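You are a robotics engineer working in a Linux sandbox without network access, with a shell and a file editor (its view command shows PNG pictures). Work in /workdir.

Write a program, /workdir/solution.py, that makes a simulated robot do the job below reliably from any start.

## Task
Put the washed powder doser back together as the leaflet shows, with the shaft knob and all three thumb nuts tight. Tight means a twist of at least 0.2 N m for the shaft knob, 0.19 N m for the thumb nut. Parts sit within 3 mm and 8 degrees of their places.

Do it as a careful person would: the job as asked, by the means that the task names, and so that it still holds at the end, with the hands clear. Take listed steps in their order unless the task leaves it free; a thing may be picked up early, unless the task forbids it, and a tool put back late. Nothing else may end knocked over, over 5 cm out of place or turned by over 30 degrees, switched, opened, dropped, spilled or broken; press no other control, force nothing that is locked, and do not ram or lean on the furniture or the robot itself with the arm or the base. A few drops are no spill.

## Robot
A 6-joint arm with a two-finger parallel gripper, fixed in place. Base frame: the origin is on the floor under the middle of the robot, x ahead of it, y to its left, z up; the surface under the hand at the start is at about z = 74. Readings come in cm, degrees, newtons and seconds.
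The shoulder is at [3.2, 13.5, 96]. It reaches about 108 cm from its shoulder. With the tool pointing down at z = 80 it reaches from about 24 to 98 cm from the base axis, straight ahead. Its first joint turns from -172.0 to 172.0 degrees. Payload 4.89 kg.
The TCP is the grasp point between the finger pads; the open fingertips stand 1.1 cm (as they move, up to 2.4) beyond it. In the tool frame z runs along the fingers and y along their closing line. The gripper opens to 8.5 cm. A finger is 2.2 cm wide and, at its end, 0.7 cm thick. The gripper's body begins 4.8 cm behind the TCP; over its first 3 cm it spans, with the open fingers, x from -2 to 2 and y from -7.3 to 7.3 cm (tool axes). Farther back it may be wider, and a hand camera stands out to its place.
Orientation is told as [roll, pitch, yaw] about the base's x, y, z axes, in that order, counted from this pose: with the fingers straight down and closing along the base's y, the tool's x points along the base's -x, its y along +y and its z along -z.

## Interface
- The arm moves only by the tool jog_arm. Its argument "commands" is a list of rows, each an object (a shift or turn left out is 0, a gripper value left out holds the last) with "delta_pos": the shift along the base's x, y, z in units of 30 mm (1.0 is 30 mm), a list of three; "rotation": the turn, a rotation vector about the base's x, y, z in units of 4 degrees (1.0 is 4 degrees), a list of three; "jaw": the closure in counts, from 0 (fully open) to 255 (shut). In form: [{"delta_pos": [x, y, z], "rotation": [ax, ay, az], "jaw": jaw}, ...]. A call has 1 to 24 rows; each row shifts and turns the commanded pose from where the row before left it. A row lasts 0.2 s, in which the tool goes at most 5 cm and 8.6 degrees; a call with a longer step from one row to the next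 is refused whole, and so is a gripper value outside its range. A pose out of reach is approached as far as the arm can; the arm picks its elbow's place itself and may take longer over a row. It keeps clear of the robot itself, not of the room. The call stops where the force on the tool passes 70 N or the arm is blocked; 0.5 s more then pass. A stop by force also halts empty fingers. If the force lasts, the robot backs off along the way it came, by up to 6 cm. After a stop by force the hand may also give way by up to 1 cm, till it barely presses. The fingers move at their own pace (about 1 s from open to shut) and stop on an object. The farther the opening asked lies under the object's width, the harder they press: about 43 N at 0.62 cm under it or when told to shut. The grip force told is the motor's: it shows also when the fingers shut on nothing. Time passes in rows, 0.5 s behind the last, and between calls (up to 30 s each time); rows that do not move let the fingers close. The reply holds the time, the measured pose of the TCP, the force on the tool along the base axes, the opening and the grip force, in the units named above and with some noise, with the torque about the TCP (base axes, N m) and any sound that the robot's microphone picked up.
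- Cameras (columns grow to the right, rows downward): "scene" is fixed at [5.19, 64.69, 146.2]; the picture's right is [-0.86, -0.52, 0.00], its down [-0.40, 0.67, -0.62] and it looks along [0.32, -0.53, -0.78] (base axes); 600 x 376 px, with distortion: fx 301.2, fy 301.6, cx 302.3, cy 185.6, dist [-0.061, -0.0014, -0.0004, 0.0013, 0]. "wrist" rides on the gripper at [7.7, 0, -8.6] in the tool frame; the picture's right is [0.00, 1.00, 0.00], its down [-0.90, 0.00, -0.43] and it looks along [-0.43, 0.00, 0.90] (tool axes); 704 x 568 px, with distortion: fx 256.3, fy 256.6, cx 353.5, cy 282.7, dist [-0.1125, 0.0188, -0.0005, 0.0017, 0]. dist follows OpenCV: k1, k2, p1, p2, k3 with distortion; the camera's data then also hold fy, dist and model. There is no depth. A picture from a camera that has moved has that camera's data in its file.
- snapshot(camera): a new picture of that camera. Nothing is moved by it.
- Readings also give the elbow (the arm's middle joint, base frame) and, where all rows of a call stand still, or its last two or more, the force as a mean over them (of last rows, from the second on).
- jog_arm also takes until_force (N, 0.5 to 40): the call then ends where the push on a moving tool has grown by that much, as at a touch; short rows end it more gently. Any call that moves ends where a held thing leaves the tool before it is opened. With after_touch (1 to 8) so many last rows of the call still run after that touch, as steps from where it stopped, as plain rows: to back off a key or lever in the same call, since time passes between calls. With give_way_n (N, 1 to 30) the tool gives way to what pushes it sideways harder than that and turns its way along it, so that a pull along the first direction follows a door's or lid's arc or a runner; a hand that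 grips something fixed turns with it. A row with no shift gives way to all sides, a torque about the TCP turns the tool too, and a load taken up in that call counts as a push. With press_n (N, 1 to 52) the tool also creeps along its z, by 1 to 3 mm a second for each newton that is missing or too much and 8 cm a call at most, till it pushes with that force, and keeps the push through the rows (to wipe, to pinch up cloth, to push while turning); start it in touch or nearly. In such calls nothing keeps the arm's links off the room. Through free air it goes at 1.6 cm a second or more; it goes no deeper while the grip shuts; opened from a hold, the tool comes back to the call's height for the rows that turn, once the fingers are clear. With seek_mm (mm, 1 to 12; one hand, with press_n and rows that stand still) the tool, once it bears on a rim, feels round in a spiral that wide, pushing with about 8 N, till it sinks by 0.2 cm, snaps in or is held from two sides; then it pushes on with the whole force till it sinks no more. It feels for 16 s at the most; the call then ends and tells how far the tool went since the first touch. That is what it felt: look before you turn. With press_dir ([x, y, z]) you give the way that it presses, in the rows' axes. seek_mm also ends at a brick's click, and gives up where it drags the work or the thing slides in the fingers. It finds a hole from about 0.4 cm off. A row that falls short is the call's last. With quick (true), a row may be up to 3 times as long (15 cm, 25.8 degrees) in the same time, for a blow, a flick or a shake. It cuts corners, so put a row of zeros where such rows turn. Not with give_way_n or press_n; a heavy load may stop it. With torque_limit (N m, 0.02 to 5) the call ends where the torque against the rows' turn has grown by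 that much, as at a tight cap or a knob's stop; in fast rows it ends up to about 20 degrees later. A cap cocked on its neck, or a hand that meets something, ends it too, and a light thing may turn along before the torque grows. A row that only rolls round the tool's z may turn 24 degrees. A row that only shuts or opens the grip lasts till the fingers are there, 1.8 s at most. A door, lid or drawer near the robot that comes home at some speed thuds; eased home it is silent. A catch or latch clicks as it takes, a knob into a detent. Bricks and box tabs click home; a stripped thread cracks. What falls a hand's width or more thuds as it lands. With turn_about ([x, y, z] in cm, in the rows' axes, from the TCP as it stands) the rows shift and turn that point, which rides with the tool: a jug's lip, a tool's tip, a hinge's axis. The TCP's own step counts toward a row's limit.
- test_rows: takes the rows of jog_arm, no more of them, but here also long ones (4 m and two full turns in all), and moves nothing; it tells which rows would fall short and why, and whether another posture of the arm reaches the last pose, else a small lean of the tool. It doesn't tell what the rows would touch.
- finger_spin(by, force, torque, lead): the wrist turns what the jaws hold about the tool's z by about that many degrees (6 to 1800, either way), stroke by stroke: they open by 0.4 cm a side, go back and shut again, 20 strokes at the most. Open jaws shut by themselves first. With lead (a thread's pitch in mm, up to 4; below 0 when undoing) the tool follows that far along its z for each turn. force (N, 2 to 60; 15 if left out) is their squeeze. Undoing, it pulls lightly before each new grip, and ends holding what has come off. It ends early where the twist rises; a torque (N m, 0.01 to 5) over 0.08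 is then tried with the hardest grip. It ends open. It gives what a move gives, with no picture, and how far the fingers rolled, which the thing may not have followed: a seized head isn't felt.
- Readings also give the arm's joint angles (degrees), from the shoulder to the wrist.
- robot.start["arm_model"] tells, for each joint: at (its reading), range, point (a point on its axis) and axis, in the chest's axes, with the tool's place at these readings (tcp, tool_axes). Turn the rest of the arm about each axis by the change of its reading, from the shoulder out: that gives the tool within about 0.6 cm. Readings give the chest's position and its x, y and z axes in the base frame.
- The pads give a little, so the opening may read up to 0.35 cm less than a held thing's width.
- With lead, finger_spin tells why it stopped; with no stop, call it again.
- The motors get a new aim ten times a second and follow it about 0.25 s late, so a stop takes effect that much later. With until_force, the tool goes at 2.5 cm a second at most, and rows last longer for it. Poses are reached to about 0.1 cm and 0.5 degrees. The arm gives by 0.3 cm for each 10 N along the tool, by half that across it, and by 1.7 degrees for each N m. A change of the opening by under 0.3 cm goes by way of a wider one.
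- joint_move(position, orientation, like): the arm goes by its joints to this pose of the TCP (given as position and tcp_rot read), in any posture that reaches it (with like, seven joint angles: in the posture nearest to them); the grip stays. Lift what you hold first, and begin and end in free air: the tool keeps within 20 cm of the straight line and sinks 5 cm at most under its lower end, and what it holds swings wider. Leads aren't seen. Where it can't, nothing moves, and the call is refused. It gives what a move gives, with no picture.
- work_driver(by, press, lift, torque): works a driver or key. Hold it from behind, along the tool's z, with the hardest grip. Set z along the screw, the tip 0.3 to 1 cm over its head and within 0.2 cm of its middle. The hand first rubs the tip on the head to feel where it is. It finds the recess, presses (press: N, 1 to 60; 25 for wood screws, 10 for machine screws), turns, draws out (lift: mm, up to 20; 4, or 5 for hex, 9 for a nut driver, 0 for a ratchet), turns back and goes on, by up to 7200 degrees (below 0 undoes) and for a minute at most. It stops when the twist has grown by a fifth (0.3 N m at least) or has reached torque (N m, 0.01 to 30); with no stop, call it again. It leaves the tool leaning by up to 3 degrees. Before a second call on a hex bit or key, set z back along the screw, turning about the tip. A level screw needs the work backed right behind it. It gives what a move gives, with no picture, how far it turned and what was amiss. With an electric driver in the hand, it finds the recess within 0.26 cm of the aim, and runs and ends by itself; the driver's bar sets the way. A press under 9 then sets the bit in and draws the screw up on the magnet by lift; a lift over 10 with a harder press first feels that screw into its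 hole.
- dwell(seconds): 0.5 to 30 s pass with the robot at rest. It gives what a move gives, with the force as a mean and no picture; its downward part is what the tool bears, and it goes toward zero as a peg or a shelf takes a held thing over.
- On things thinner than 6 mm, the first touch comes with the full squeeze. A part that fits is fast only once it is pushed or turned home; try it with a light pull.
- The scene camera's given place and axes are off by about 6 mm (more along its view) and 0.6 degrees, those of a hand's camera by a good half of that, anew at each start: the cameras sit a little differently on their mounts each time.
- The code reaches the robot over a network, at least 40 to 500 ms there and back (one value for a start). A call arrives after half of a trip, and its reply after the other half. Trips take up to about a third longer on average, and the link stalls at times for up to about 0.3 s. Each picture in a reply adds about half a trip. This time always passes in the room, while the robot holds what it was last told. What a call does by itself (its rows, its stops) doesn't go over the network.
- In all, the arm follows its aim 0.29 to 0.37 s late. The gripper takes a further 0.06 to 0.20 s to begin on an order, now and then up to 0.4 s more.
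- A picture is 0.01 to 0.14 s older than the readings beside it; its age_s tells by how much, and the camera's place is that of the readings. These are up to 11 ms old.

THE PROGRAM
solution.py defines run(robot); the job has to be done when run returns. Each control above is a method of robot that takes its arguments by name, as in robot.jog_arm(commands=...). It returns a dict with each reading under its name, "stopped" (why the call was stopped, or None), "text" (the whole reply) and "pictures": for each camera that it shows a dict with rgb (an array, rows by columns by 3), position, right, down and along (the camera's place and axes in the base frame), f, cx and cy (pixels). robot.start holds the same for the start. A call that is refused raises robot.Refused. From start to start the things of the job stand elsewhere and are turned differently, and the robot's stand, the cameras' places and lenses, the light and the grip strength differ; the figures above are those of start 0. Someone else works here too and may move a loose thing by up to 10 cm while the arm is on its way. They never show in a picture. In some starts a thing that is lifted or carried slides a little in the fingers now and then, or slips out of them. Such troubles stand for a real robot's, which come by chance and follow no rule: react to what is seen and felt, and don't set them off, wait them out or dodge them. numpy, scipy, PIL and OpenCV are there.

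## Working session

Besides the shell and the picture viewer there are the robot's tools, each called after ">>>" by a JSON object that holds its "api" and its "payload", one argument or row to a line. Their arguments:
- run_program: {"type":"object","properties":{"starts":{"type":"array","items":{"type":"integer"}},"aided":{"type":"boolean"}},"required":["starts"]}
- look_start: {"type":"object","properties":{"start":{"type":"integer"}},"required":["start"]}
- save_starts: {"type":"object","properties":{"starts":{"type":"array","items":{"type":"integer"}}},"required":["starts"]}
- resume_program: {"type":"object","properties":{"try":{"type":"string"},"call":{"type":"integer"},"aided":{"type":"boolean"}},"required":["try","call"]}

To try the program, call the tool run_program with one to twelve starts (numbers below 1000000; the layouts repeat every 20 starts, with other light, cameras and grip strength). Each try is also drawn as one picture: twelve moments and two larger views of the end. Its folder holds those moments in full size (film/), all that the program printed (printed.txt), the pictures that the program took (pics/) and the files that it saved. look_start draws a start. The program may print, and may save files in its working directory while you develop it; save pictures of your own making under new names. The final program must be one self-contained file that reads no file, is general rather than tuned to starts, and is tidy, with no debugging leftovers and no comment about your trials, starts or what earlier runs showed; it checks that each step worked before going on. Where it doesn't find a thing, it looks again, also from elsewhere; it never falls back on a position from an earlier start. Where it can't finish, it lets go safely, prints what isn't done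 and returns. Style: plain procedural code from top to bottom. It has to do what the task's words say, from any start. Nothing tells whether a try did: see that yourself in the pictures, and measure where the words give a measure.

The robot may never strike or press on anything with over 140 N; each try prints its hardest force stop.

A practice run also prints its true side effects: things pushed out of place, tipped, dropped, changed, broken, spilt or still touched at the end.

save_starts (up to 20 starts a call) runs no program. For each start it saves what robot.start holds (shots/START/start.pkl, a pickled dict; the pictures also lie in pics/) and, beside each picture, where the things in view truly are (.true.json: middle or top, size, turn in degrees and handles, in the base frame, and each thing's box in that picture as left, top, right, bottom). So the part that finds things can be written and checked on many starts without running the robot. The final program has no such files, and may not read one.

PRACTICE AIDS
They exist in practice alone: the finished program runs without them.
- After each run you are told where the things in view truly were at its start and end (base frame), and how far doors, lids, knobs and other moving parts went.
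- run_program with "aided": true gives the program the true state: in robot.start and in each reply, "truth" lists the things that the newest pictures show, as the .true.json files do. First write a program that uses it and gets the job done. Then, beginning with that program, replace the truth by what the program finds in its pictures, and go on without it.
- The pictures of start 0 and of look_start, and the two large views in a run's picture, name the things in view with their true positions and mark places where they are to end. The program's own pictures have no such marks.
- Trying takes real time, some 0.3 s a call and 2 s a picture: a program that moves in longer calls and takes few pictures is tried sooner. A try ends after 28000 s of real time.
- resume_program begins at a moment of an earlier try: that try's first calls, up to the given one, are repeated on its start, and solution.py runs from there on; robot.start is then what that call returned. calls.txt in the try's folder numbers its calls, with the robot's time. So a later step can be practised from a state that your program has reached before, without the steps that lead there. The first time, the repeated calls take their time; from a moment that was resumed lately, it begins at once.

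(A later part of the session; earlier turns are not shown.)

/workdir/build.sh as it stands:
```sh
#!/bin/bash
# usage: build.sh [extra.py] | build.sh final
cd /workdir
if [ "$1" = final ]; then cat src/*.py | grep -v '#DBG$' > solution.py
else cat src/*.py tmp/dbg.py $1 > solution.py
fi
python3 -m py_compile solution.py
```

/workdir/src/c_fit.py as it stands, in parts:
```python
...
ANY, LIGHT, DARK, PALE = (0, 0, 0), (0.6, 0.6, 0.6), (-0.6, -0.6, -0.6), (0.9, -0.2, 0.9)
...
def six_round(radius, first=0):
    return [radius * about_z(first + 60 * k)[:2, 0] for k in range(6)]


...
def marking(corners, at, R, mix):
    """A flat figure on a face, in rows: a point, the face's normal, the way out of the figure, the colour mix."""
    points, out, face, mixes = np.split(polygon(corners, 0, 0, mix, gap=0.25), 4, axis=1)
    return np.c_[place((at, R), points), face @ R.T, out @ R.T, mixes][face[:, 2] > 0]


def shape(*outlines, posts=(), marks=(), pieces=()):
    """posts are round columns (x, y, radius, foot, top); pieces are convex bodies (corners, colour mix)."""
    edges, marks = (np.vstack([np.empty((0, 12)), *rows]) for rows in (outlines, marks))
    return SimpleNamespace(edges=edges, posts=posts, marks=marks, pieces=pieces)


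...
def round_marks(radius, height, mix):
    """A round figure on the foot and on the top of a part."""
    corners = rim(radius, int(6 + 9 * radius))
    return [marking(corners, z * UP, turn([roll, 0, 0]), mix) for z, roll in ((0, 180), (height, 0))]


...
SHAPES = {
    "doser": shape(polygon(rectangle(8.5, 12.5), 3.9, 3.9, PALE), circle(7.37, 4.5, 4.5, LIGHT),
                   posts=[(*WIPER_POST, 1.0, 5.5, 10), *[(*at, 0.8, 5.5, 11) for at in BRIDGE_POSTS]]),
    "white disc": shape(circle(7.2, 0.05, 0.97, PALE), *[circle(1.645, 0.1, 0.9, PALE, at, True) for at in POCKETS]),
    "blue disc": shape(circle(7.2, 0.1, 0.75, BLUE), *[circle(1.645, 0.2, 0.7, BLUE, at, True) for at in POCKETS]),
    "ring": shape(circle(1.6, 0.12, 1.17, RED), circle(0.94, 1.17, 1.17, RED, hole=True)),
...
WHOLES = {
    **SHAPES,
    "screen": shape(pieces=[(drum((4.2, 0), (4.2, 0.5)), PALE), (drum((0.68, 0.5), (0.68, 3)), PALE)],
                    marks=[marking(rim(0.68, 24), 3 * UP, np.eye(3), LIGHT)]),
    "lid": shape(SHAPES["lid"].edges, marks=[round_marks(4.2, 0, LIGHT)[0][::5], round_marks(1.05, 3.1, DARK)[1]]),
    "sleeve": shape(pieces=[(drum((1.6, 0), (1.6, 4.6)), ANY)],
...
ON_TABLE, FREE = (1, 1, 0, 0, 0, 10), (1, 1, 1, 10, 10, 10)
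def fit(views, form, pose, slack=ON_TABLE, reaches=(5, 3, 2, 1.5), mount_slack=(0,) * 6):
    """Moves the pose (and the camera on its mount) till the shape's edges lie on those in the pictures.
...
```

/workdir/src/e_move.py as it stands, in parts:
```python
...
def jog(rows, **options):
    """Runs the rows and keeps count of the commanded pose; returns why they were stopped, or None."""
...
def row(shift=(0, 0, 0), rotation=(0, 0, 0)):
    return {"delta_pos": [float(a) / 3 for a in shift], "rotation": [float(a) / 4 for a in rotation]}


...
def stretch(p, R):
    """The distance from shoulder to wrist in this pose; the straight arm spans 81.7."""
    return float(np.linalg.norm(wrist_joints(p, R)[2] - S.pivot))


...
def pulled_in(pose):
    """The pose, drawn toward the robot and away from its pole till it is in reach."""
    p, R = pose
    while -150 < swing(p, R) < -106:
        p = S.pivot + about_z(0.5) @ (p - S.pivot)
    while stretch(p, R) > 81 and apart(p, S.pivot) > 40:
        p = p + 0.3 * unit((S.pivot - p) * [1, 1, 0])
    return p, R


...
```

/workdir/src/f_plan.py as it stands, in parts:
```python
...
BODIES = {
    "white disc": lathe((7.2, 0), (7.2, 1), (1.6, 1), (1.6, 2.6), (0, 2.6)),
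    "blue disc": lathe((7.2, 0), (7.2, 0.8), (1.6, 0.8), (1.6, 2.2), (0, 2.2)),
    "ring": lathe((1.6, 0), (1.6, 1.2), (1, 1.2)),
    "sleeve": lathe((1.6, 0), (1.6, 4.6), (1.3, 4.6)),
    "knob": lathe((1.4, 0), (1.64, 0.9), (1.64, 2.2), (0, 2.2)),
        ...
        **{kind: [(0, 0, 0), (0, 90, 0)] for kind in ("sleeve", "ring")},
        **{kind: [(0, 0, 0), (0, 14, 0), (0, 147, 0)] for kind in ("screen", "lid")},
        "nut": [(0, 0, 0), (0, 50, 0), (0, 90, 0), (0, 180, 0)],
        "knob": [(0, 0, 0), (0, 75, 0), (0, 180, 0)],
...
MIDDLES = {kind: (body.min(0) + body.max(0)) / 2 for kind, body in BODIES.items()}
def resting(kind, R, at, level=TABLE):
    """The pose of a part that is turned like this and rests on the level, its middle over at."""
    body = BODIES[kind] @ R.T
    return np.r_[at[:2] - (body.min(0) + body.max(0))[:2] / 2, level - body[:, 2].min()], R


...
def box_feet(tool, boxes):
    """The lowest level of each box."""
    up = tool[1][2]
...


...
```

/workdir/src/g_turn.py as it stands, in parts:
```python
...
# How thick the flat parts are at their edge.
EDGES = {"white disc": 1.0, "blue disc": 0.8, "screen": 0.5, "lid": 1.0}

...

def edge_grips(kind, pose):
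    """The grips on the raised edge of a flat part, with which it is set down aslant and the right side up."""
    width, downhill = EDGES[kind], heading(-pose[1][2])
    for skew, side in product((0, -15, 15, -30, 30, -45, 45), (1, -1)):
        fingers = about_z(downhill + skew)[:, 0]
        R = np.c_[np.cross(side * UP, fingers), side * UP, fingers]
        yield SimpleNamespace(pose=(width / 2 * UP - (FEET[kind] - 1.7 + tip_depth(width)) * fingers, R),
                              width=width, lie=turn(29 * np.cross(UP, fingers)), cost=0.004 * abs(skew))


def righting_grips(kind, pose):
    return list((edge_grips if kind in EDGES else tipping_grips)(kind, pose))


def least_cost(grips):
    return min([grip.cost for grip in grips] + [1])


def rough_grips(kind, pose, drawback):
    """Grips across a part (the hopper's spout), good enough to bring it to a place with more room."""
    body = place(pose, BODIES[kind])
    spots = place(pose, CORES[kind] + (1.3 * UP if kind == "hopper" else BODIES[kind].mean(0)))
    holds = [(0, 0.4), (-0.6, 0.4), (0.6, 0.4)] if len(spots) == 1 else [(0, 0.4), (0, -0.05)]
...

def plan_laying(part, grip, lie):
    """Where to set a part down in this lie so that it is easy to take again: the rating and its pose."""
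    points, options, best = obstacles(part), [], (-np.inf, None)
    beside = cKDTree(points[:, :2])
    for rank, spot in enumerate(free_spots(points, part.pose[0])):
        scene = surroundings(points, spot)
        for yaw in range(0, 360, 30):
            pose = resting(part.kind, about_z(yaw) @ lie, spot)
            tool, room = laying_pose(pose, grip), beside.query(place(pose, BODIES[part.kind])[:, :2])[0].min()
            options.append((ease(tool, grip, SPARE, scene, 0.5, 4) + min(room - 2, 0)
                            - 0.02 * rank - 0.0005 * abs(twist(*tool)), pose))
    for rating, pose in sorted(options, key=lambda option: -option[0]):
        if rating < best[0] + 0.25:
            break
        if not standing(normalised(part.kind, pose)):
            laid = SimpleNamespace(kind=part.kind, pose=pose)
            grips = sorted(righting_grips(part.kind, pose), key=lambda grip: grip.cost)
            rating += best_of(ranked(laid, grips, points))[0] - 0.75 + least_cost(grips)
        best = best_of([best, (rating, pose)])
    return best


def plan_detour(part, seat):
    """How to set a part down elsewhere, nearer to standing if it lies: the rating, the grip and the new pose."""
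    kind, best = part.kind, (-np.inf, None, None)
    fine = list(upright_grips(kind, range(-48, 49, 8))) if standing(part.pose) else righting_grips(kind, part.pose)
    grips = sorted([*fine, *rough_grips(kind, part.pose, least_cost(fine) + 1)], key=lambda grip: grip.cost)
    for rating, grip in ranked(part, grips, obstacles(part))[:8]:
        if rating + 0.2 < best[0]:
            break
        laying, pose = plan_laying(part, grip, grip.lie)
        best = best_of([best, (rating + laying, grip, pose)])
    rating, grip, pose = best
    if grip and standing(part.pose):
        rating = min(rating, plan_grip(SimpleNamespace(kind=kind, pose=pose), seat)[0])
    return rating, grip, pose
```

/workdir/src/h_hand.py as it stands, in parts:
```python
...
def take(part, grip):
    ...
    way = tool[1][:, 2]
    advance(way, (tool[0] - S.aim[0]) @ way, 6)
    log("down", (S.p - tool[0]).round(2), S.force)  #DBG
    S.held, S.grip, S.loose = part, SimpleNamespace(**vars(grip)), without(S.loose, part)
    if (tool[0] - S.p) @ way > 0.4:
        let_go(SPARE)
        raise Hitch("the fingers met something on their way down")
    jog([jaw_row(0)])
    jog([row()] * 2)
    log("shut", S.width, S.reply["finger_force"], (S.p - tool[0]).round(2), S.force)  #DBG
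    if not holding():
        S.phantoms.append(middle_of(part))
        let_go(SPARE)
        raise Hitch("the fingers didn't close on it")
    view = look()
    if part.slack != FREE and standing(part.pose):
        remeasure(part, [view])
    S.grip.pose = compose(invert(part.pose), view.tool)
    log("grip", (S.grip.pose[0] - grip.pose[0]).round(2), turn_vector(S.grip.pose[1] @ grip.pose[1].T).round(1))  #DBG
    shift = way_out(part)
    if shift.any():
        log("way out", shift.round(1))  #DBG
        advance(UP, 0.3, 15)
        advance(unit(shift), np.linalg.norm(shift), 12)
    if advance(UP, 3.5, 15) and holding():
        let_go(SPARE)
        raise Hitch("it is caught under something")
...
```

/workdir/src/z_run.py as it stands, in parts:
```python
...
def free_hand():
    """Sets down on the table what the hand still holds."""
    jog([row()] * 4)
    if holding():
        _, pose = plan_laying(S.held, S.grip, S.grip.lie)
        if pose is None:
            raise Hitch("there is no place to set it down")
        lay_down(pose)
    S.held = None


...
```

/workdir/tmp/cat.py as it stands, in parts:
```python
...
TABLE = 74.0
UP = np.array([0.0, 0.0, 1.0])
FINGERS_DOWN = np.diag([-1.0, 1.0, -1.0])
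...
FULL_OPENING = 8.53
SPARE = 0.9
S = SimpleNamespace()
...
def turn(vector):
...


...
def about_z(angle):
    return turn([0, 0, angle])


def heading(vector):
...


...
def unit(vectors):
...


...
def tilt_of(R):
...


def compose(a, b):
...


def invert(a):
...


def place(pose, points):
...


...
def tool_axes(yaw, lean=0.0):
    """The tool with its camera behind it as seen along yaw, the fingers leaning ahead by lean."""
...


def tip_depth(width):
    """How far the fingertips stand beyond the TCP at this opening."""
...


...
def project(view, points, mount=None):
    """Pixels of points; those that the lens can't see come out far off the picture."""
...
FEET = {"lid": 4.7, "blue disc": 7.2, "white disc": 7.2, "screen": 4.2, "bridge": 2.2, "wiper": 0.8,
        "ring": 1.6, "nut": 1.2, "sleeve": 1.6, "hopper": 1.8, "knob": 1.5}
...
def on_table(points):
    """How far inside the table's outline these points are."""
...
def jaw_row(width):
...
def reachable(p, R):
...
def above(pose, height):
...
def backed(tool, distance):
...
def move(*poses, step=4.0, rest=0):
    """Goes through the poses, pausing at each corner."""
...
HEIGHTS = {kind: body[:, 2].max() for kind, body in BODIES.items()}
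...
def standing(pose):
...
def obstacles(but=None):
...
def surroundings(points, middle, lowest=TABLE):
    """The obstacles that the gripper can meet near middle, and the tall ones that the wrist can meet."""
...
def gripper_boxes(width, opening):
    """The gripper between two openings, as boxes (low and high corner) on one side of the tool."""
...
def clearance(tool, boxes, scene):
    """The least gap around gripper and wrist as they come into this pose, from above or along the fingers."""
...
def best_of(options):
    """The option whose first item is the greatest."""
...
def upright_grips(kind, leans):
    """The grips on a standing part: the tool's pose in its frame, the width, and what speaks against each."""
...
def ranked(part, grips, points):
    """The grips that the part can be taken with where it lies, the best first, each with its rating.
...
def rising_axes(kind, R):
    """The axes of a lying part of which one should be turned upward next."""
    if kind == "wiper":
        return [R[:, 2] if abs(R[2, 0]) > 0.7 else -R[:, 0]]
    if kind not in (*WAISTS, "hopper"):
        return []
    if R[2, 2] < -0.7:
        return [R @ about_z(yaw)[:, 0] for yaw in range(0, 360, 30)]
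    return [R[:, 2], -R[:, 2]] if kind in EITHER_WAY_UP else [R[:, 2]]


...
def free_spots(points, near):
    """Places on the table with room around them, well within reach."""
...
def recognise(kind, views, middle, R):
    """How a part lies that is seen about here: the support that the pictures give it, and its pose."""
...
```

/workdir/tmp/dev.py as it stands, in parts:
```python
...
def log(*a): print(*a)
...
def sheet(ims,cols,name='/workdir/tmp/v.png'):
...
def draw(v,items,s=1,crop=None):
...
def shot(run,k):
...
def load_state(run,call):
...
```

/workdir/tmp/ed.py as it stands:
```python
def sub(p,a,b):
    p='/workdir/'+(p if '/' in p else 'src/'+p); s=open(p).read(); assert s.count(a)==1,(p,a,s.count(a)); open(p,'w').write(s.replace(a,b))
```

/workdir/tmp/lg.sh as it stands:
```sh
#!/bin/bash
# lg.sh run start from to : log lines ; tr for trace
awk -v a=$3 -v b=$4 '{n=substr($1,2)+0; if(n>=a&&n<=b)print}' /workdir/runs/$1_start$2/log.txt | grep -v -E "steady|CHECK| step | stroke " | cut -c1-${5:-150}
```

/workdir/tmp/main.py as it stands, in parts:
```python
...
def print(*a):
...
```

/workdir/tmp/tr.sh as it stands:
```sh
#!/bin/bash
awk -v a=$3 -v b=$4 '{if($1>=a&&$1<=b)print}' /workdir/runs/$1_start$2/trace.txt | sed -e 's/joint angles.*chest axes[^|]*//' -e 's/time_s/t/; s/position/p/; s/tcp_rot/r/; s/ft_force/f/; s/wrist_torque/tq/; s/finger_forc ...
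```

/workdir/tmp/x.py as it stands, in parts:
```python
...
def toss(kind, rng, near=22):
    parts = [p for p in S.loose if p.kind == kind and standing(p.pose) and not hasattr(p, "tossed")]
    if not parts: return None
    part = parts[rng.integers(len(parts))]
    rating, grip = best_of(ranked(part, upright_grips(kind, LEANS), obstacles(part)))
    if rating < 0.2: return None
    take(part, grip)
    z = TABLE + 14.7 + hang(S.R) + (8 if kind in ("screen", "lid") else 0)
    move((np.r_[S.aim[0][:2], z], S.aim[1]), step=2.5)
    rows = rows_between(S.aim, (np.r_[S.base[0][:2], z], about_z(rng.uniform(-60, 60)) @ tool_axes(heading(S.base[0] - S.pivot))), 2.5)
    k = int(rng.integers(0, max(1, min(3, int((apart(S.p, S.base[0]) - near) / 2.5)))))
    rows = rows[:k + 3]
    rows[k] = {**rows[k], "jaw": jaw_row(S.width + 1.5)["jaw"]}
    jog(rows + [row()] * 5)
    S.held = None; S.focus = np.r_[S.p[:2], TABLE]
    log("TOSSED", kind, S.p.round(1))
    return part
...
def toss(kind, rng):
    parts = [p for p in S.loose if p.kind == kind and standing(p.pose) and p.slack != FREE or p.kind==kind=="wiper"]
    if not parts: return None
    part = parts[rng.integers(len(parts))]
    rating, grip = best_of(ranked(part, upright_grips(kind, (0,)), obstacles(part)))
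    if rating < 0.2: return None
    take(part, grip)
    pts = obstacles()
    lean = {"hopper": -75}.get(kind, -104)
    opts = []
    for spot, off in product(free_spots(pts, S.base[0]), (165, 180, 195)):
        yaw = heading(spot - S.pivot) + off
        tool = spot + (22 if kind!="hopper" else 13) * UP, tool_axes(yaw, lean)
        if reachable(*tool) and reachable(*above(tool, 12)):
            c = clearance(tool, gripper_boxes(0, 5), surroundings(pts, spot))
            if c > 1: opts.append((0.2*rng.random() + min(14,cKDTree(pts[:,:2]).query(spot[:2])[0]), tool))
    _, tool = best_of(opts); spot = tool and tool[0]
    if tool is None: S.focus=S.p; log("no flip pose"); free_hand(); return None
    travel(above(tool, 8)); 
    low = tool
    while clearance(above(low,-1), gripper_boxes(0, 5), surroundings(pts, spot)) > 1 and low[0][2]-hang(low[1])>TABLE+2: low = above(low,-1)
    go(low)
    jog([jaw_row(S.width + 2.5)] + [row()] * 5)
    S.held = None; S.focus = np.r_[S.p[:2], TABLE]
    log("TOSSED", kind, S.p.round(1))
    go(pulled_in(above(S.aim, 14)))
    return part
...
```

>>> {"api": "run_program", "payload": {
  "starts": [8,12,11],
  "aided": true
}}

```text
start 8: the program ran to its end; ended at 268 s after 100 calls; force stops 0; side effects: none; picture: runs/024_start8/film.png
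truly, at the start (base frame, cm): white dosing disc middle [49.6, -7.1, 75.3], turned 142.0 degrees; blue dosing disc middle [22.5, -34.3, 75.1], turned -139.0 degrees; dosing sleeve middle [61.0, -19.1, 76.3], turned 108.0 degrees; dosing sleeve middle [67.9, -29.6, 76.3], turned 104.0 degrees; dosing sleeve middle [67.3, 0.1, 76.3], turned 111.0 degrees; dosing sleeve middle [74.3, -2.6, 76.3], turned -126.0 degrees; dosing sleeve middle [63.7, 7.9, 76.3], turned 25.0 degrees; dosing sleeve middle [66.4, -14.6, 76.3], turned -163.0 degrees; spacer ring middle [75.3, -19.8, 74.6], turned -6.0 degrees; powder wiper middle [33.6, -45.0, 75.4], turned -62.0 degrees; hopper bridge middle [35.0, -24.0, 74.5], turned -20.0 degrees; steel hopper middle [46.8, -61.9, 79.6], turned -50.0 degrees; lump screen middle [5.6, -56.3, 75.5], turned 49.0 degrees; hopper lid middle [8.9, -43.2, 75.5], turned -56.0 degrees; shaft knob middle [67.8, 18.8, 75.1], turned 172.0 degrees; thumb nut middle [68.8, 10.7, 74.8], turned -142.0 degrees
truly, at the end (base frame, cm): white dosing disc middle [49.6, -7.1, 75.3], turned 142.0 degrees; blue dosing disc middle [22.5, -34.3, 75.1], turned -139.0 degrees; dosing sleeve middle [61.0, -19.1, 76.3], turned 108.0 degrees; dosing sleeve middle [67.9, -29.6, 76.3], turned 104.0 degrees; dosing sleeve middle [67.3, 0.1, 76.3], turned 111.0 degrees; dosing sleeve middle [74.3, -2.6, 76.3], turned -126.0 degrees; dosing sleeve middle [63.7, 7.9, 76.3], turned 25.0 degrees; dosing sleeve middle [66.4, -14.6, 76.3], turned -163.0 degrees; spacer ring middle [75.3, -19.8, 74.6], turned -6.0 degrees; powder wiper middle [33.6, -45.0, 75.4], turned -62.0 degrees; hopper bridge middle [35.0, -24.0, 74.5], turned -20.0 degrees; steel hopper middle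 [46.8, -61.9, 79.6], turned -50.0 degrees; lump screen middle [6.1, -62.9, 75.5], turned 49.0 degrees; hopper lid middle [18.1, -75.0, 75.5], turned -56.0 degrees; shaft knob middle [67.8, 18.8, 75.1], turned 172.0 degrees; thumb nut middle [68.8, 10.7, 74.8], turned -142.0 degrees

start 12: the program ran to its end; ended at 244 s after 98 calls; force stops 0; side effects: none; picture: runs/024_start12/film.png
truly, at the start (base frame, cm): white dosing disc middle [50.7, 52.9, 75.3], turned -93.0 degrees; blue dosing disc middle [48.4, 3.7, 75.1], turned -86.0 degrees; dosing sleeve middle [66.9, 46.3, 76.3], turned 26.0 degrees; dosing sleeve middle [67.2, 67.9, 76.3], turned -120.0 degrees; dosing sleeve middle [73.6, 79.9, 76.3], turned 40.0 degrees; dosing sleeve middle [57.5, 29.7, 76.3], turned -107.0 degrees; dosing sleeve middle [64.0, 60.4, 76.3], turned 15.0 degrees; dosing sleeve middle [54.7, 64.7, 76.3], turned 79.0 degrees; spacer ring middle [72.4, 50.3, 74.6], turned 97.0 degrees; powder wiper middle [75.9, 10.9, 75.1], turned -4.0 degrees; hopper bridge middle [48.6, 29.1, 74.5], turned -92.0 degrees; steel hopper middle [72.3, -5.4, 80.2], turned -107.0 degrees; lump screen middle [47.9, -10.8, 75.5], turned -75.0 degrees; hopper lid middle [54.9, -25.0, 75.5], turned -91.0 degrees; shaft knob middle [53.1, 75.8, 75.1], turned 22.0 degrees; thumb nut middle [65.3, 54.7, 74.8], turned -106.0 degrees
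truly, at the end (base frame, cm): white dosing disc middle [50.7, 52.9, 75.3], turned -93.0 degrees; blue dosing disc middle [48.4, 3.7, 75.1], turned -86.0 degrees; dosing sleeve middle [66.9, 46.3, 76.3], turned 26.0 degrees; dosing sleeve middle [67.2, 67.9, 76.3], turned -120.0 degrees; dosing sleeve middle [73.6, 79.9, 76.3], turned 40.0 degrees; dosing sleeve middle [57.5, 29.7, 76.3], turned -107.0 degrees; dosing sleeve middle [64.0, 60.4, 76.3], turned 15.0 degrees; dosing sleeve middle [54.7, 64.7, 76.3], turned 79.0 degrees; spacer ring middle [72.4, 50.3, 74.6], turned 97.0 degrees; powder wiper middle [75.9, 10.9, 75.1], turned -4.0 degrees; hopper bridge middle [48.6, 29.1, 74.5], turned -92.0 degrees; steel hopper middle [72.3, -5.4, 80.2], turned -107.0 degrees; lump screen middle [59.9, -12.0, 75.5], turned -75.0 degrees; hopper lid middle [77.9, -18.0, 75.5], turned -61.0 degrees; shaft knob middle [53.1, 75.8, 75.1], turned 22.0 degrees; thumb nut middle [65.3, 54.7, 74.8], turned -106.0 degrees

start 11: the program ran to its end; ended at 335 s after 114 calls; force stops 0; side effects: none; picture: runs/024_start11/film.png
truly, at the start (base frame, cm): white dosing disc middle [53.8, -2.9, 75.3], turned -132.0 degrees; blue dosing disc middle [21.3, -33.7, 75.1], turned -126.0 degrees; dosing sleeve middle [68.6, -9.5, 76.3], turned 170.0 degrees; dosing sleeve middle [41.5, 0.2, 76.3], turned -136.0 degrees; dosing sleeve middle [72.1, 13.3, 76.3], turned -93.0 degrees; dosing sleeve middle [75.5, -2.8, 76.3], turned 121.0 degrees; dosing sleeve middle [61.5, -15.6, 76.3], turned 156.0 degrees; dosing sleeve middle [73.4, -16.3, 76.3], turned 91.0 degrees; spacer ring middle [59.2, 7.7, 74.6], turned 108.0 degrees; powder wiper middle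 [35.6, -42.2, 75.6], turned 128.0 degrees; hopper bridge middle [32.0, -11.2, 74.5], turned 47.0 degrees; steel hopper middle [43.0, -52.2, 79.6], turned -19.0 degrees; lump screen middle [40.1, -24.1, 75.5], turned 84.0 degrees; hopper lid middle [9.8, -54.4, 75.5], turned -108.0 degrees; shaft knob middle [85.9, -3.7, 75.1], turned 28.0 degrees; thumb nut middle [66.1, 19.6, 74.8], turned -151.0 degrees
truly, at the end (base frame, cm): white dosing disc middle [53.8, -2.9, 75.3], turned -132.0 degrees; blue dosing disc middle [21.3, -33.7, 75.1], turned -126.0 degrees; dosing sleeve middle [68.6, -9.5, 76.3], turned 170.0 degrees; dosing sleeve middle [41.5, 0.2, 76.3], turned -136.0 degrees; dosing sleeve middle [72.1, 13.3, 76.3], turned -93.0 degrees; dosing sleeve middle [75.5, -2.8, 76.3], turned 121.0 degrees; dosing sleeve middle [61.5, -15.6, 76.3], turned 156.0 degrees; dosing sleeve middle [73.4, -16.3, 76.3], turned 91.0 degrees; spacer ring middle [59.2, 7.7, 74.6], turned 108.0 degrees; powder wiper middle [35.6, -42.2, 75.6], turned 128.0 degrees; hopper bridge middle [32.0, -11.2, 74.5], turned 47.0 degrees; steel hopper middle [43.0, -52.2, 79.6], turned -19.0 degrees; lump screen middle [24.0, -72.1, 75.5], turned 55.0 degrees; hopper lid middle [6.2, -46.7, 75.5], turned -107.0 degrees; shaft knob middle [85.9, -3.7, 75.1], turned 28.0 degrees; thumb nut middle [81.3, 6.0, 74.8], turned -144.0 degrees
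```

```bash
cd /workdir; for s in 8 12 11; do echo == $s; grep -E "TOSSED|NOW|RESULT|HITCH|laid|EXC|detour|no flip|shut" runs/024_start$s/log.txt | cut -c1-170; done
```

```text
== 8
[39 t109 p16] shut 1.36 30.6 [ 0.08 -0.03  0.01] [-0.1 -0.5  0.4]
[41 t111 p17] no flip pose
[44 t119 p17] laid screen [  6. -63.  74.] tilt 0 [ 0.03  0.   -0.01] 1.36
[61 t164 p22] shut 2.16 29.4 [-0.03  0.05  0.06] [ 0.3 -0.7  0.8]
[63 t167 p23] no flip pose
[66 t177 p23] laid lid [ 18. -75.  74.] tilt 0 [ 0.02 -0.04 -0.  ] 2.16
[84 t219 p28] shut 2.51 29.1 [-0.04 -0.12  0.04] [-1.5  0.8 -0.3]
[86 t222 p29] no flip pose
[90 t237 p29] laid nut [ 60. -51.  74.] tilt 0 [ 0.01 -0.12 -0.  ] 2.42
== 12
[38 t100 p16] shut 1.4 27.5 [-0.05 -0.06 -0.11] [ 0.2 -0.5  0.3]
[40 t103 p17] no flip pose
[43 t111 p17] laid screen [ 60. -12.  74.] tilt 0 [-0.1   0.   -0.03] 1.4
[60 t152 p22] shut 2.21 28.4 [-0.13 -0.14 -0.  ] [-0.1  0.1  0.5]
[62 t154 p23] no flip pose
[65 t164 p23] laid lid [ 78. -18.  74.] tilt 0 [-0.16 -0.03  0.02] 2.21
[82 t201 p28] shut 2.46 27.4 [ 0.02 -0.01  0.09] [0.3 0.1 0.7]
[84 t203 p29] no flip pose
[88 t215 p29] laid nut [81.  3. 74.] tilt 0 [ 0.03 -0.06  0.05] 2.46
== 11
[38 t110 p16] shut 1.37 20.9 [-0.12 -0.07 -0.09] [-0.5  0.1  0. ]
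[41 t120 p17] HITCH in toss screen the move ended early (out of reach)
[45 t134 p17] laid screen [ 24. -72.  74.] tilt 0 [ 0.   -0.06  0.03] 1.37
[60 t179 p23] NOW screen [ 23.94 -72.    75.5 ] tilt 0 {'centre': [24.0, -72.1, 75.5], 'size': [8.4, 8.4, 3.0], 'tilt': 0}
[60 t179 p23] RESULT screen standing 0
[65 t190 p25] HITCH in toss lid it isn't where it was
[79 t230 p31] NOW lid [  6.16 -46.67  75.55] tilt 0 {'centre': [6.2, -46.7, 75.5], 'size': [9.4, 9.4, 3.1], 'tilt': 0}
[79 t230 p31] RESULT lid standing 0
[89 t258 p33] shut 2.47 21.1 [ 0.09  0.01 -0.09] [ 0.  -0.9 -1.1]
[93 t270 p34] HITCH in toss nut the move ended early (out of reach)
[97 t283 p34] laid nut [81.  6. 74.] tilt 0 [ 0.04 -0.01  0.02] 2.36
[112 t329 p40] NOW nut [81.24  6.03 74.8 ] tilt 0 {'centre': [81.3, 6.0, 74.8], 'size': [2.5, 2.4, 1.6], 'tilt': 0}
[112 t329 p40] RESULT nut standing 0
```

```bash
cd /workdir; python3 - <<'E'
exec(open('/workdir/tmp/ed.py').read())
sub('tmp/x_flip.py','upright_grips(kind, (0,))','upright_grips(kind, (50,))')
sub('tmp/x_flip.py','''if rating < 0.2: return None''','''if rating < -0.4: log("no flip grip", kind, rating); return None''')
sub('tmp/x_flip.py','''.get(kind, -104)''','''.get(kind, -72)''')
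sub('tmp/x_flip.py','''(165, 180, 195)''','''range(0, 360, 30)''')
sub('tmp/x_flip.py','''if c > 1: opts''','''if c > 1 and tool[1][:2,2] @ unit(spot-S.pivot)[:2] > -0.1: opts''')
E
cat > tmp/t78.py <<'E'
exec(open('/workdir/tmp/dev.py').read())
for st in (8,12,11):
    load_state(f'024_start{st}',35); pts=obstacles(); n=0
    for spot, off in product(free_spots(pts, S.base[0]), range(0,360,30)):
        tool=spot+22*UP,tool_axes(heading(spot-S.pivot)+off,-72)
        if reachable(*tool) and reachable(*above(tool,12)) and tool[1][:2,2] @ unit(spot-S.pivot)[:2] > -0.1 and clearance(tool, gripper_boxes(0, 5), surroundings(pts, spot))>1: n+=1
    print(st,n,[(k,round(best_of(ranked(p,upright_grips(k,(50,)),obstacles(p)))[0],2)) for p in S.loose for k in [p.kind] if k in('lid','screen','nut','knob')])
E
python3 tmp/t78.py; (cat tmp/x_drop.py tmp/x_flip.py; echo 'KINDS=["screen","lid","nut"]') > tmp/x.py; ./build.sh tmp/x.py
```

```text
8 17 [('lid', np.float64(0.29)), ('screen', np.float64(0.33)), ('nut', np.float64(-0.3)), ('nut', np.float64(-0.34)), ('nut', np.float64(-0.35)), ('knob', np.float64(0.08))]
12 20 [('lid', np.float64(0.34)), ('screen', np.float64(0.3)), ('nut', np.float64(-0.31)), ('nut', np.float64(-0.96)), ('nut', np.float64(-0.35)), ('knob', np.float64(0.1))]
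11 18 [('lid', np.float64(0.35)), ('screen', np.float64(0.3)), ('nut', np.float64(-0.3)), ('nut', np.float64(-0.31)), ('nut', np.float64(-0.34)), ('knob', np.float64(0.08))]
```

>>> {"api": "run_program", "payload": {
  "starts": [8,12],
  "aided": true
}}

```text
start 8: the program ran to its end; ended at 348 s after 123 calls; force stops 0; side effects: none; picture: runs/025_start8/film.png
truly, at the start (base frame, cm): white dosing disc middle [49.6, -7.1, 75.3], turned 142.0 degrees; blue dosing disc middle [22.5, -34.3, 75.1], turned -139.0 degrees; dosing sleeve middle [61.0, -19.1, 76.3], turned 108.0 degrees; dosing sleeve middle [67.9, -29.6, 76.3], turned 104.0 degrees; dosing sleeve middle [67.3, 0.1, 76.3], turned 111.0 degrees; dosing sleeve middle [74.3, -2.6, 76.3], turned -126.0 degrees; dosing sleeve middle [63.7, 7.9, 76.3], turned 25.0 degrees; dosing sleeve middle [66.4, -14.6, 76.3], turned -163.0 degrees; spacer ring middle [75.3, -19.8, 74.6], turned -6.0 degrees; powder wiper middle [33.6, -45.0, 75.4], turned -62.0 degrees; hopper bridge middle [35.0, -24.0, 74.5], turned -20.0 degrees; steel hopper middle [46.8, -61.9, 79.6], turned -50.0 degrees; lump screen middle [5.6, -56.3, 75.5], turned 49.0 degrees; hopper lid middle [8.9, -43.2, 75.5], turned -56.0 degrees; shaft knob middle [67.8, 18.8, 75.1], turned 172.0 degrees; thumb nut middle [68.8, 10.7, 74.8], turned -142.0 degrees
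truly, at the end (base frame, cm): white dosing disc middle [49.6, -7.1, 75.3], turned 142.0 degrees; blue dosing disc middle [22.5, -34.3, 75.1], turned -139.0 degrees; dosing sleeve middle [61.0, -19.1, 76.3], turned 108.0 degrees; dosing sleeve middle [67.9, -29.6, 76.3], turned 104.0 degrees; dosing sleeve middle [67.3, 0.1, 76.3], turned 111.0 degrees; dosing sleeve middle [74.3, -2.6, 76.3], turned -126.0 degrees; dosing sleeve middle [63.7, 7.9, 76.3], turned 25.0 degrees; dosing sleeve middle [66.4, -14.6, 76.3], turned -163.0 degrees; spacer ring middle [75.3, -19.8, 74.6], turned -6.0 degrees; powder wiper middle [33.6, -45.0, 75.4], turned -62.0 degrees; hopper bridge middle [35.0, -24.0, 74.5], turned -20.0 degrees; steel hopper middle [46.8, -61.9, 79.6], turned -50.0 degrees; shaft knob middle [67.8, 18.8, 75.1], turned 172.0 degrees; thumb nut middle [68.8, 10.7, 74.8], turned -142.0 degrees; thumb nut middle [71.9, 4.7, 74.8], turned -53.0 degrees; thumb nut middle [56.0, 11.6, 74.8], turned -82.0 degrees

start 12: the program ran to its end; ended at 240 s after 84 calls; force stops 0; side effects: none; picture: runs/025_start12/film.png
truly, at the start (base frame, cm): white dosing disc middle [50.7, 52.9, 75.3], turned -93.0 degrees; blue dosing disc middle [48.4, 3.7, 75.1], turned -86.0 degrees; dosing sleeve middle [66.9, 46.3, 76.3], turned 26.0 degrees; dosing sleeve middle [67.2, 67.9, 76.3], turned -120.0 degrees; dosing sleeve middle [73.6, 79.9, 76.3], turned 40.0 degrees; dosing sleeve middle [57.5, 29.7, 76.3], turned -107.0 degrees; dosing sleeve middle [64.0, 60.4, 76.3], turned 15.0 degrees; dosing sleeve middle [54.7, 64.7, 76.3], turned 79.0 degrees; spacer ring middle [72.4, 50.3, 74.6], turned 97.0 degrees; powder wiper middle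 [75.9, 10.9, 75.1], turned -4.0 degrees; hopper bridge middle [48.6, 29.1, 74.5], turned -92.0 degrees; steel hopper middle [72.3, -5.4, 80.2], turned -107.0 degrees; lump screen middle [47.9, -10.8, 75.5], turned -75.0 degrees; hopper lid middle [54.9, -25.0, 75.5], turned -91.0 degrees; shaft knob middle [53.1, 75.8, 75.1], turned 22.0 degrees; thumb nut middle [65.3, 54.7, 74.8], turned -106.0 degrees
truly, at the end (base frame, cm): white dosing disc middle [50.7, 52.9, 75.3], turned -93.0 degrees; blue dosing disc middle [48.4, 3.7, 75.1], turned -86.0 degrees; dosing sleeve middle [66.9, 46.3, 76.3], turned 26.0 degrees; dosing sleeve middle [67.2, 67.9, 76.3], turned -120.0 degrees; dosing sleeve middle [73.6, 79.9, 76.3], turned 40.0 degrees; dosing sleeve middle [57.5, 29.7, 76.3], turned -107.0 degrees; dosing sleeve middle [64.0, 60.4, 76.3], turned 15.0 degrees; dosing sleeve middle [54.7, 64.7, 76.3], turned 79.0 degrees; spacer ring middle [72.4, 50.3, 74.6], turned 97.0 degrees; powder wiper middle [75.9, 10.9, 75.1], turned -4.0 degrees; hopper bridge middle [48.6, 29.1, 74.5], turned -92.0 degrees; steel hopper middle [72.3, -5.4, 80.2], turned -107.0 degrees; lump screen middle [43.1, -15.9, 75.5], turned -72.0 degrees; hopper lid middle [61.5, -26.2, 75.5], turned 147.0 degrees; shaft knob middle [53.1, 75.8, 75.1], turned 22.0 degrees; thumb nut middle [65.3, 54.7, 74.8], turned -106.0 degrees
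```

```bash
cd /workdir; for s in 8 12; do echo == $s; grep -E "TOSSED|NOW|RESULT|HITCH|laid|EXC|detour|no flip|shut" runs/025_start$s/log.txt | cut -c1-170; done
```

```text
== 8
[39 t109 p16] shut 1.39 30.1 [0.09 0.   0.04] [-0.1  0.   0. ]
[45 t126 p17] TOSSED screen [  6.1 -63.   83. ]
[61 t185 p23] NOW screen [ -2.31 -67.52  75.5 ] tilt 0 {'centre': [-2.2, -67.5, 75.5], 'size': [8.4, 8.4, 3.0], 'tilt': 0}
[61 t185 p23] RESULT screen standing 0
[71 t212 p25] shut 2.21 29.9 [ 0.14  0.05 -0.07] [ 0.   0.3 -0.8]
[77 t228 p26] TOSSED lid [  9.2 -51.1  79. ]
[93 t273 p32] NOW lid [  4.04 -52.23  75.58] tilt 179 {'centre': [4.1, -52.2, 75.5], 'size': [9.4, 9.4, 3.1], 'tilt': 180}
[93 t273 p32] detour -inf
[93 t273 p32] RESULT lid no grip
[95 t286 p32] HITCH in toss nut the move ended early (out of reach)
[121 t340 p44] RESULT nut lost
== 12
[35 t94 p16] HITCH in toss screen it isn't where it was
[50 t149 p22] NOW screen [ 43.15 -15.91  75.5 ] tilt 0 {'centre': [43.1, -15.9, 75.5], 'size': [8.4, 8.4, 3.0], 'tilt': 0}
[50 t149 p22] RESULT screen standing 0
[60 t175 p24] shut 2.15 28.1 [ 0.01 -0.03 -0.05] [-0.9  1.1  0.6]
[66 t190 p25] TOSSED lid [ 60.2 -18.2  83.1]
[82 t232 p31] NOW lid [ 61.54 -26.2   75.55] tilt 0 {'centre': [61.5, -26.2, 75.5], 'size': [9.4, 9.4, 3.1], 'tilt': 0}
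[82 t232 p31] RESULT lid standing 0
[82 t232 p31] no flip grip nut -0.9273887989087021
```

```bash
cd /workdir; for r in 024_start11 025_start8 022_start14 022_start2; do grep -H "out of reach" runs/$r/trace.txt | sed -e 's/| ft_force.*joint angles/| j/; s/| elbow[^|]*|//; s/| joints allow.*//; s/approached as far as the arm can//' | cut -c1-330 | head -3; done; tmp/lg.sh 025 8 93 96; tmp/tr.sh 025 8 92 96
```

```text
runs/024_start11/trace.txt:41 jog_arm 24 {} time_s: 119.5 | position: [41.01, -20.91, 98.12] | tcp_rot: [-53.4, -14.9, 67.4] | j: [-82.8, -28.2, 0.0, 159.0, 155.6, 39.3, -130.9]  out of reach, : row 24 (row 24: the arm would meet the robot's body; short by 0.5 cm and 8.0 degrees) 
runs/024_start11/trace.txt:93 jog_arm 16 {} time_s: 269.7 | position: [47.43, -14.81, 102.05] | tcp_rot: [-84.9, 56.3, 89.6] | j: [-74.9, 32.5, 0.0, 158.3, 272.5, 19.9, -154.3]  out of reach, : row 10 (row 10: joint 4 at its end (1 is at the shoulder); short by 1.3 cm and 8.0 degrees) 
runs/025_start8/trace.txt:95 jog_arm 10 {} time_s: 285.7 | position: [46.59, 9.21, 92.18] | tcp_rot: [-4.6, -48.3, 2.9] | j: [-8.3, 4.2, 0.0, 159.5, 212.1, 86.2, -7.4]  out of reach, : row 4 (row 4: the arm would meet the robot's body; short by 2.6 cm and 4.0 degrees) 
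runs/022_start14/trace.txt:78 jog_arm 24 {} time_s: 183.3 | position: [15.6, -58.91, 98.42] | tcp_rot: [36.1, 20.7, -115.8] | j: [-109.1, 17.5, 0.0, 98.3, 99.9, 51.8, 8.0]  out of reach, : row 14 (row 14: the arm would meet the robot's body; short by 0.3 cm and 3.0 degrees) 
runs/022_start2/trace.txt:71 jog_arm 24 {} time_s: 187.4 | position: [31.42, -57.94, 103.22] | tcp_rot: [-135.1, 77.6, -134.1] | j: [-59.7, 65.9, 0.0, 30.4, -10.9, 148.9, 23.6]  out of reach, : row 23 (row 23: the arm would meet the robot's body; short by 0.9 cm and 8.0 degrees) 
runs/022_start2/trace.txt:107 jog_arm 15 {} time_s: 280.5 | position: [46.46, -48.48, 100.58] | tcp_rot: [-60.2, 5.7, 94.8] | j: [-83.1, 16.1, 0.0, 115.3, 140.6, 30.0, -175.9]  out of reach, : row 1 (row 1: joint 6 at its end (1 is at the shoulder); short by 0.7 cm and 4.0 degrees) 
[93 t273 p32] recognise lid [  4.  -52.2  75.6] -> [  4.  -52.2  75.6] tilt 179 0.94
[93 t273 p32] missed {}
[93 t273 p32] NOW lid [  4.04 -52.23  75.58] tilt 179 {'centre': [4.1, -52.2, 75.5], 'size': [9.4, 9.4, 3.1], 'tilt': 180}
[93 t273 p32] detour -inf
[93 t273 p32] RESULT lid no grip
[93 t273 p32] take nut [55.9 11.6 74. ] tilt 0 grip [-1.39  0.    2.84] 2.4 lean 50
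[95 t286 p32] HITCH in toss nut the move ended early (out of reach)
92 jog_arm 16 {} t: 273.4 | p: [4.74, -53.34, 90.85] | r: [-0.1, -0.2, 17.7] | f: [0.1, -0.8, -0.6] |  tq: [0.0, 0.01, 0.0] | width: 4.69 | ff: 0.1 | 
93 snapshot 0 {'camera': 'wrist'} taken
94 jog_arm 24 {} t: 283.9 | p: [49.22, -0.1, 92.14] | r: [-16.6, -39.3, 8.6] | f: [0.3, 0.5, -0.4] | tq: [-0.02, -0.01, 0.0] | width: 4.69 | ff: 0.0 | 
95 jog_arm 10 {} t: 285.7 | p: [46.59, 9.21, 92.18] | r: [-4.6, -48.3, 2.9] | f: [-0.2, -0.3, 0.4] | tq: [0.01, 0.01, 0.02] | width: 4.69 | ff: 0.1 | 
96 jog_arm 4 {} t: 287.4 | p: [46.6, 9.19, 92.19] | r: [-4.6, -48.4, 2.8] | f: [0.2, 0.0, 0.6] |  tq: [-0.02, -0.03, 0.02] | width: 4.69 | ff: 0.1 | 
```

```bash
cd /workdir; python3 - <<'E'
exec(open('/workdir/tmp/ed.py').read())
sub('e_move.py','''    """The pose, drawn toward the robot and away from its pole till it is in reach."""
    p, R = pose
''','''    """The pose, shifted till it is in reach and the arm is clear of its own column and of the pole."""
    p, R = pose
    while stretch(p, R) < 18:
        p = p + 0.3 * unit((p - S.pivot) * [1, 1, 0])
''')
s=open('/workdir/src/g_turn.py').read()
a=s.index('def edge_grips'); b=s.index('def righting_grips')
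s=s[:a]+'''def edge_grips(kind, pose):
    """The grips on the edge of a flat part with which it is set down aslant and the right side up.

    Where the part lies too level for the hand, the fingers come wide open and lift its edge as they close.
    """
    body, middle = place(pose, BODIES[kind]), place(pose, MIDDLES[kind])
    for yaw, side in product(range(0, 360, 15), (1, -1)):
        fingers, width = about_z(yaw)[:, 0], EDGES[kind]
        closed = SimpleNamespace(width=width, lie=turn(29 * np.cross(UP, fingers)), pose=(
            width / 2 * UP - (FEET[kind] - 1.7 + tip_depth(width)) * fingers,
            np.c_[np.cross(side * UP, fingers), side * UP, fingers]))
        way = pose[1] @ fingers
        lift = max(0, 29 + np.degrees(np.arcsin(way[2])))
        lifted = turn(lift * unit(np.cross(UP, way))) @ pose[1]
        tool = compose(resting(kind, lifted, middle + 0.02 * lift * way, body[:, 2].min()), closed.pose)
        local = place(invert(tool), body)
        opening = 2 * np.abs(local[(np.abs(local[:, 0]) < 1.1) & (local[:, 2] < 2.4), 1]).max(initial=0)
        if width / 2 < opening < FULL_OPENING - SPARE:
            yield SimpleNamespace(pose=compose(invert(pose), tool), width=opening, cost=0.01 * lift, closed=closed)


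'''+s[b:]
open('/workdir/src/g_turn.py','w').write(s)
sub('g_turn.py','''        laying, pose = plan_laying(part, grip, grip.lie)
''','''        laying, pose = plan_laying(part, getattr(grip, "closed", grip))
''')
sub('g_turn.py','''def plan_laying(part, grip, lie):
    """Where to set a part down in this lie so that it is easy to take again: the rating and its pose."""''','''def plan_laying(part, grip):
    """Where to set a part down from this grip so that it is easy to take again: the rating and its pose."""''')
sub('g_turn.py','about_z(yaw) @ lie, spot)','about_z(yaw) @ grip.lie, spot)')
sub('z_run.py','plan_laying(S.held, S.grip, S.grip.lie)','plan_laying(S.held, S.grip)')
sub('h_hand.py','''    jog([row()] * 2)
    log("shut"''','''    jog([row()] * 2)
    S.grip = getattr(grip, "closed", S.grip)
    log("shut"''')
sub('h_hand.py','''    S.grip.pose = compose(invert(part.pose), view.tool)
''','''    if not hasattr(grip, "closed"):
        S.grip.pose = compose(invert(part.pose), view.tool)
''')
sub('f_plan.py','''        **{kind: [(0, 0, 0), (0, 14, 0), (0, 147, 0)] for kind in ("screen", "lid")},
''','''        **{kind: [(0, 0, 0), (0, 14, 0), (0, 165, 0)] for kind in ("white disc", "blue disc")},
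        "screen": [(0, 0, 0), (0, 14, 0), (0, 146, 0)],
        "lid": [(0, 0, 0), (0, 14, 0), (0, 152, 0), (0, 180, 0)],
''')
E
python3 tmp/t74.py lid screen "white disc" "blue disc"; cat > tmp/t79.py <<'E'
exec(open('/workdir/tmp/dev.py').read())
for kind,lie in (('lid',180),('lid',152),('screen',146),('white disc',164),('blue disc',166)):
    pose=resting(kind,turn([0,lie,0]),np.array([55.,0]))
    gs=sorted(edge_grips(kind,pose),key=lambda g:g.cost)
    print(kind,lie,len(gs))
    for g in gs[:14:4]:
        tool=compose(pose,g.pose); print('  ',round(g.cost,2),round(g.width,2),tool[0].round(2),round(tilt_of(tool[1]@FINGERS_DOWN)),(box_feet(tool,gripper_boxes(g.width,g.width+SPARE))-TABLE).round(2),(box_feet(tool,gripper_boxes(g.width+SPARE,g.width+SPARE))-TABLE).min().round(2))
E
python3 tmp/t79.py
```

```text
[ 39. -66.  74.]
lid (0, 152, 0) ['1.21->29', '1.19->29', '1.21->29', '1.05->29']
lid (0, 180, 0) ['0.64->29', '0.64->29', '0.64->29', '0.64->29']
screen (0, 146, 0) ['1.23->29', '1.20->29', '1.23->29', '1.14->29']
white disc (0, 165, 0) ['1.08->29', '1.06->29', '1.08->29', 'NONE']
blue disc (0, 165, 0) ['1.08->29', '1.06->29', '1.08->29', 'NONE']
lid 180 48
   0.29 6.31 [59.17  0.   79.42] 61 [0.68 0.79 0.45 1.05 1.75 2.27 7.67 6.8 ] 0.58
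   0.29 6.3 [58.61 -2.09 79.41] 61 [0.67 0.79 0.45 1.04 1.75 2.27 7.67 6.8 ] 0.57
   0.29 6.32 [59.03  1.08 79.41] 61 [0.67 0.79 0.45 1.04 1.75 2.27 7.67 6.8 ] 0.57
   0.29 6.31 [57.08 -3.61 79.42] 61 [0.68 0.79 0.45 1.04 1.75 2.27 7.67 6.8 ] 0.57
lid 152 30
   0.01 1.31 [60.23  0.   79.42] 61 [2.57 2.69 2.35 2.5  2.48 2.27 7.67 6.8 ] 2.27
   0.02 1.15 [60.    1.37 79.41] 61 [2.52 2.61 2.21 2.4  2.31 2.08 6.47 6.37] 2.08
   0.05 1.6 [59.39  2.55 79.57] 61 [2.41 2.49 2.06 2.36 2.31 2.17 5.58 6.19] 2.08
   0.1 2.59 [58.52  3.43 79.74] 61 [2.16 2.24 1.8  2.27 2.34 2.36 4.96 6.15] 1.84
screen 146 38
   0.0 1.28 [59.78  0.   79.42] 56 [2.5  2.75 2.64 2.99 3.09 3.   8.35 7.73] 2.51
   0.0 1.28 [59.64  1.27 79.33] 57 [2.29 2.48 2.25 2.6  2.62 2.51 6.63 6.88] 2.26
   0.0 1.28 [59.23  2.46 79.06] 61 [2.   2.08 1.65 1.94 1.83 1.66 4.54 5.53] 1.66
   0.06 0.65 [58.38  3.23 79.16] 61 [2.33 2.41 1.97 2.25 2.05 1.83 3.73 5.41] 1.83
white disc 164 10
   0.13 6.8 [61.91  0.   81.77] 61 [ 2.88  3.    2.66  3.2   3.92  4.45 10.03  9.16] 2.8
   0.14 6.98 [61.65  1.79 81.8 ] 61 [2.8  2.9  2.53 3.07 3.76 4.29 9.4  8.95] 2.67
   0.15 7.49 [60.91  3.42 81.88] 61 [2.7  2.79 2.39 2.87 3.54 4.08 8.89 8.82] 2.55
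blue disc 166 2
   0.15 7.6 [61.81  0.   81.68] 61 [2.56 2.68 2.34 2.76 3.48 4.01 9.94 9.07] 2.5
```

```bash
cd /workdir; cat > tmp/t80.py <<'E'
exec(open('/workdir/tmp/dev.py').read())
ims=[]
cases=(('021_start5',29,69,'white disc',(67.1,-10.4,79.2)),('021_start33',23,56,'white disc',(59.6,-1.7,75.3)),('022_start14',26,66,'blue disc',(35.1,-34.8,75.1)))
for run,k,call,kind,pt in cases:
    load_state(run,call); S.held=None; S.loose=[p for p in S.loose if p.kind!=kind]
    views=[shot(run,j) for j in (k-2,k-1,k)]
    WHOLES[kind]=SHAPES[kind]
    s,pose=recognise(kind,views,np.array(pt),np.eye(3)); h=HEIGHTS[kind]; t=EDGES[kind]
    flipped=compose(pose,(t*UP,turn([180,0,0])))
    for name,marks in (('none',[]),('hole',round_marks(.88,h,DARK)*2),('hex0',[marking(six_round(.98),z*UP,turn([r,0,0]),DARK) for z,r in ((0,180),(h,0))]*2),('hex30',[marking(six_round(.98,30),z*UP,turn([r,0,0]),DARK) for z,r in ((0,180),(h,0))]*2)):
        form=shape(SHAPES[kind].edges,marks=marks)
        print(name,[round(fit(views,form,p,(1,1,1,20,20,20),(3.5,2,1.5))[2],2) for p in (pose,flipped)])
        if name=='hex0':
            c=project(views[1],np.array([pt]))[0]; ims.append(draw(views[1],[(form,pose)],5,(c[0],c[1],45)))
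sheet(ims,3)
E
python3 tmp/t80.py
```

```text
recognise white disc [ 67.1 -10.4  79.2] -> [ 67.2 -10.3  79.2] tilt 21 0.82
none [0.87, 0.87]
hole [0.89, 0.75]
hex0 [0.88, 0.78]
hex30 [0.87, 0.77]
recognise white disc [59.6 -1.7 75.3] -> [59.6 -1.7 75.3] tilt 0 0.92
none [0.92, 0.92]
hole [0.92, 0.84]
hex0 [0.93, 0.85]
hex30 [0.91, 0.85]
recognise blue disc [ 35.1 -34.8  75.1] -> [ 35.1 -34.9  75.1] tilt 0 0.72
none [0.71, 0.71]
hole [0.72, 0.66]
hex0 [0.74, 0.68]
hex30 [0.73, 0.68]
```

View /workdir/tmp/v.png

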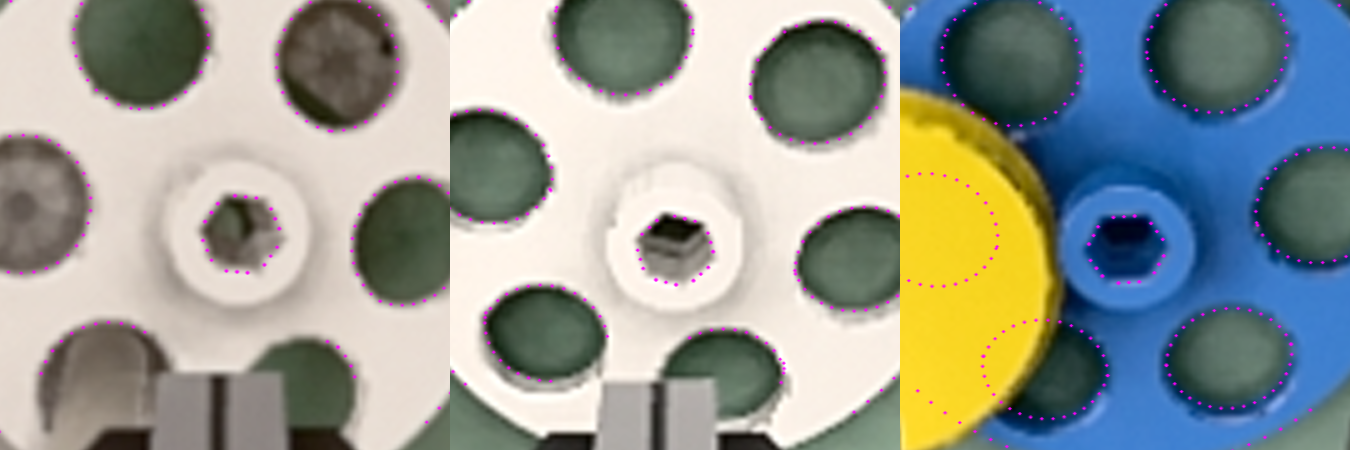

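```bash
cd /workdir; python3 - <<'E'
exec(open('/workdir/tmp/ed.py').read())
sub('c_fit.py','''    **SHAPES,
    "screen": shape(pieces''','''    **SHAPES,
    "white disc": shape(SHAPES["white disc"].edges, marks=2 * round_marks(0.88, 2.6, DARK)),
    "blue disc": shape(SHAPES["blue disc"].edges, marks=2 * round_marks(0.88, 2.2, DARK)),
    "screen": shape(pieces''')
sub('tmp/x_flip.py','''parts = [p for p in S.loose if p.kind == kind and standing(p.pose) and p.slack != FREE or p.kind==kind=="wiper"]''','''parts = [p for p in S.loose if p.kind == kind and standing(p.pose)]''')
sub('tmp/x_flip.py','''min(14,cKDTree(pts[:,:2]).query(spot[:2])[0])''','''min(12,cKDTree(pts[:,:2]).query(spot[:2])[0])+0.05*on_table(spot)''')
sub('tmp/x_flip.py','''.get(kind, -72)''','''.get(kind, -80)''')
sub('tmp/x_flip.py','''jog([jaw_row(S.width + 2.5)] + [row()] * 5)''','''jog([jaw_row(S.width + 2.5)] + [row()] * 2); move(backed(S.aim, 7))''')
E
(cat tmp/x_drop.py tmp/x_flip.py; echo 'KINDS=["lid","screen","lid","screen","blue disc"]') > tmp/x.py; ./build.sh tmp/x.py
```

```text
(no output)
```

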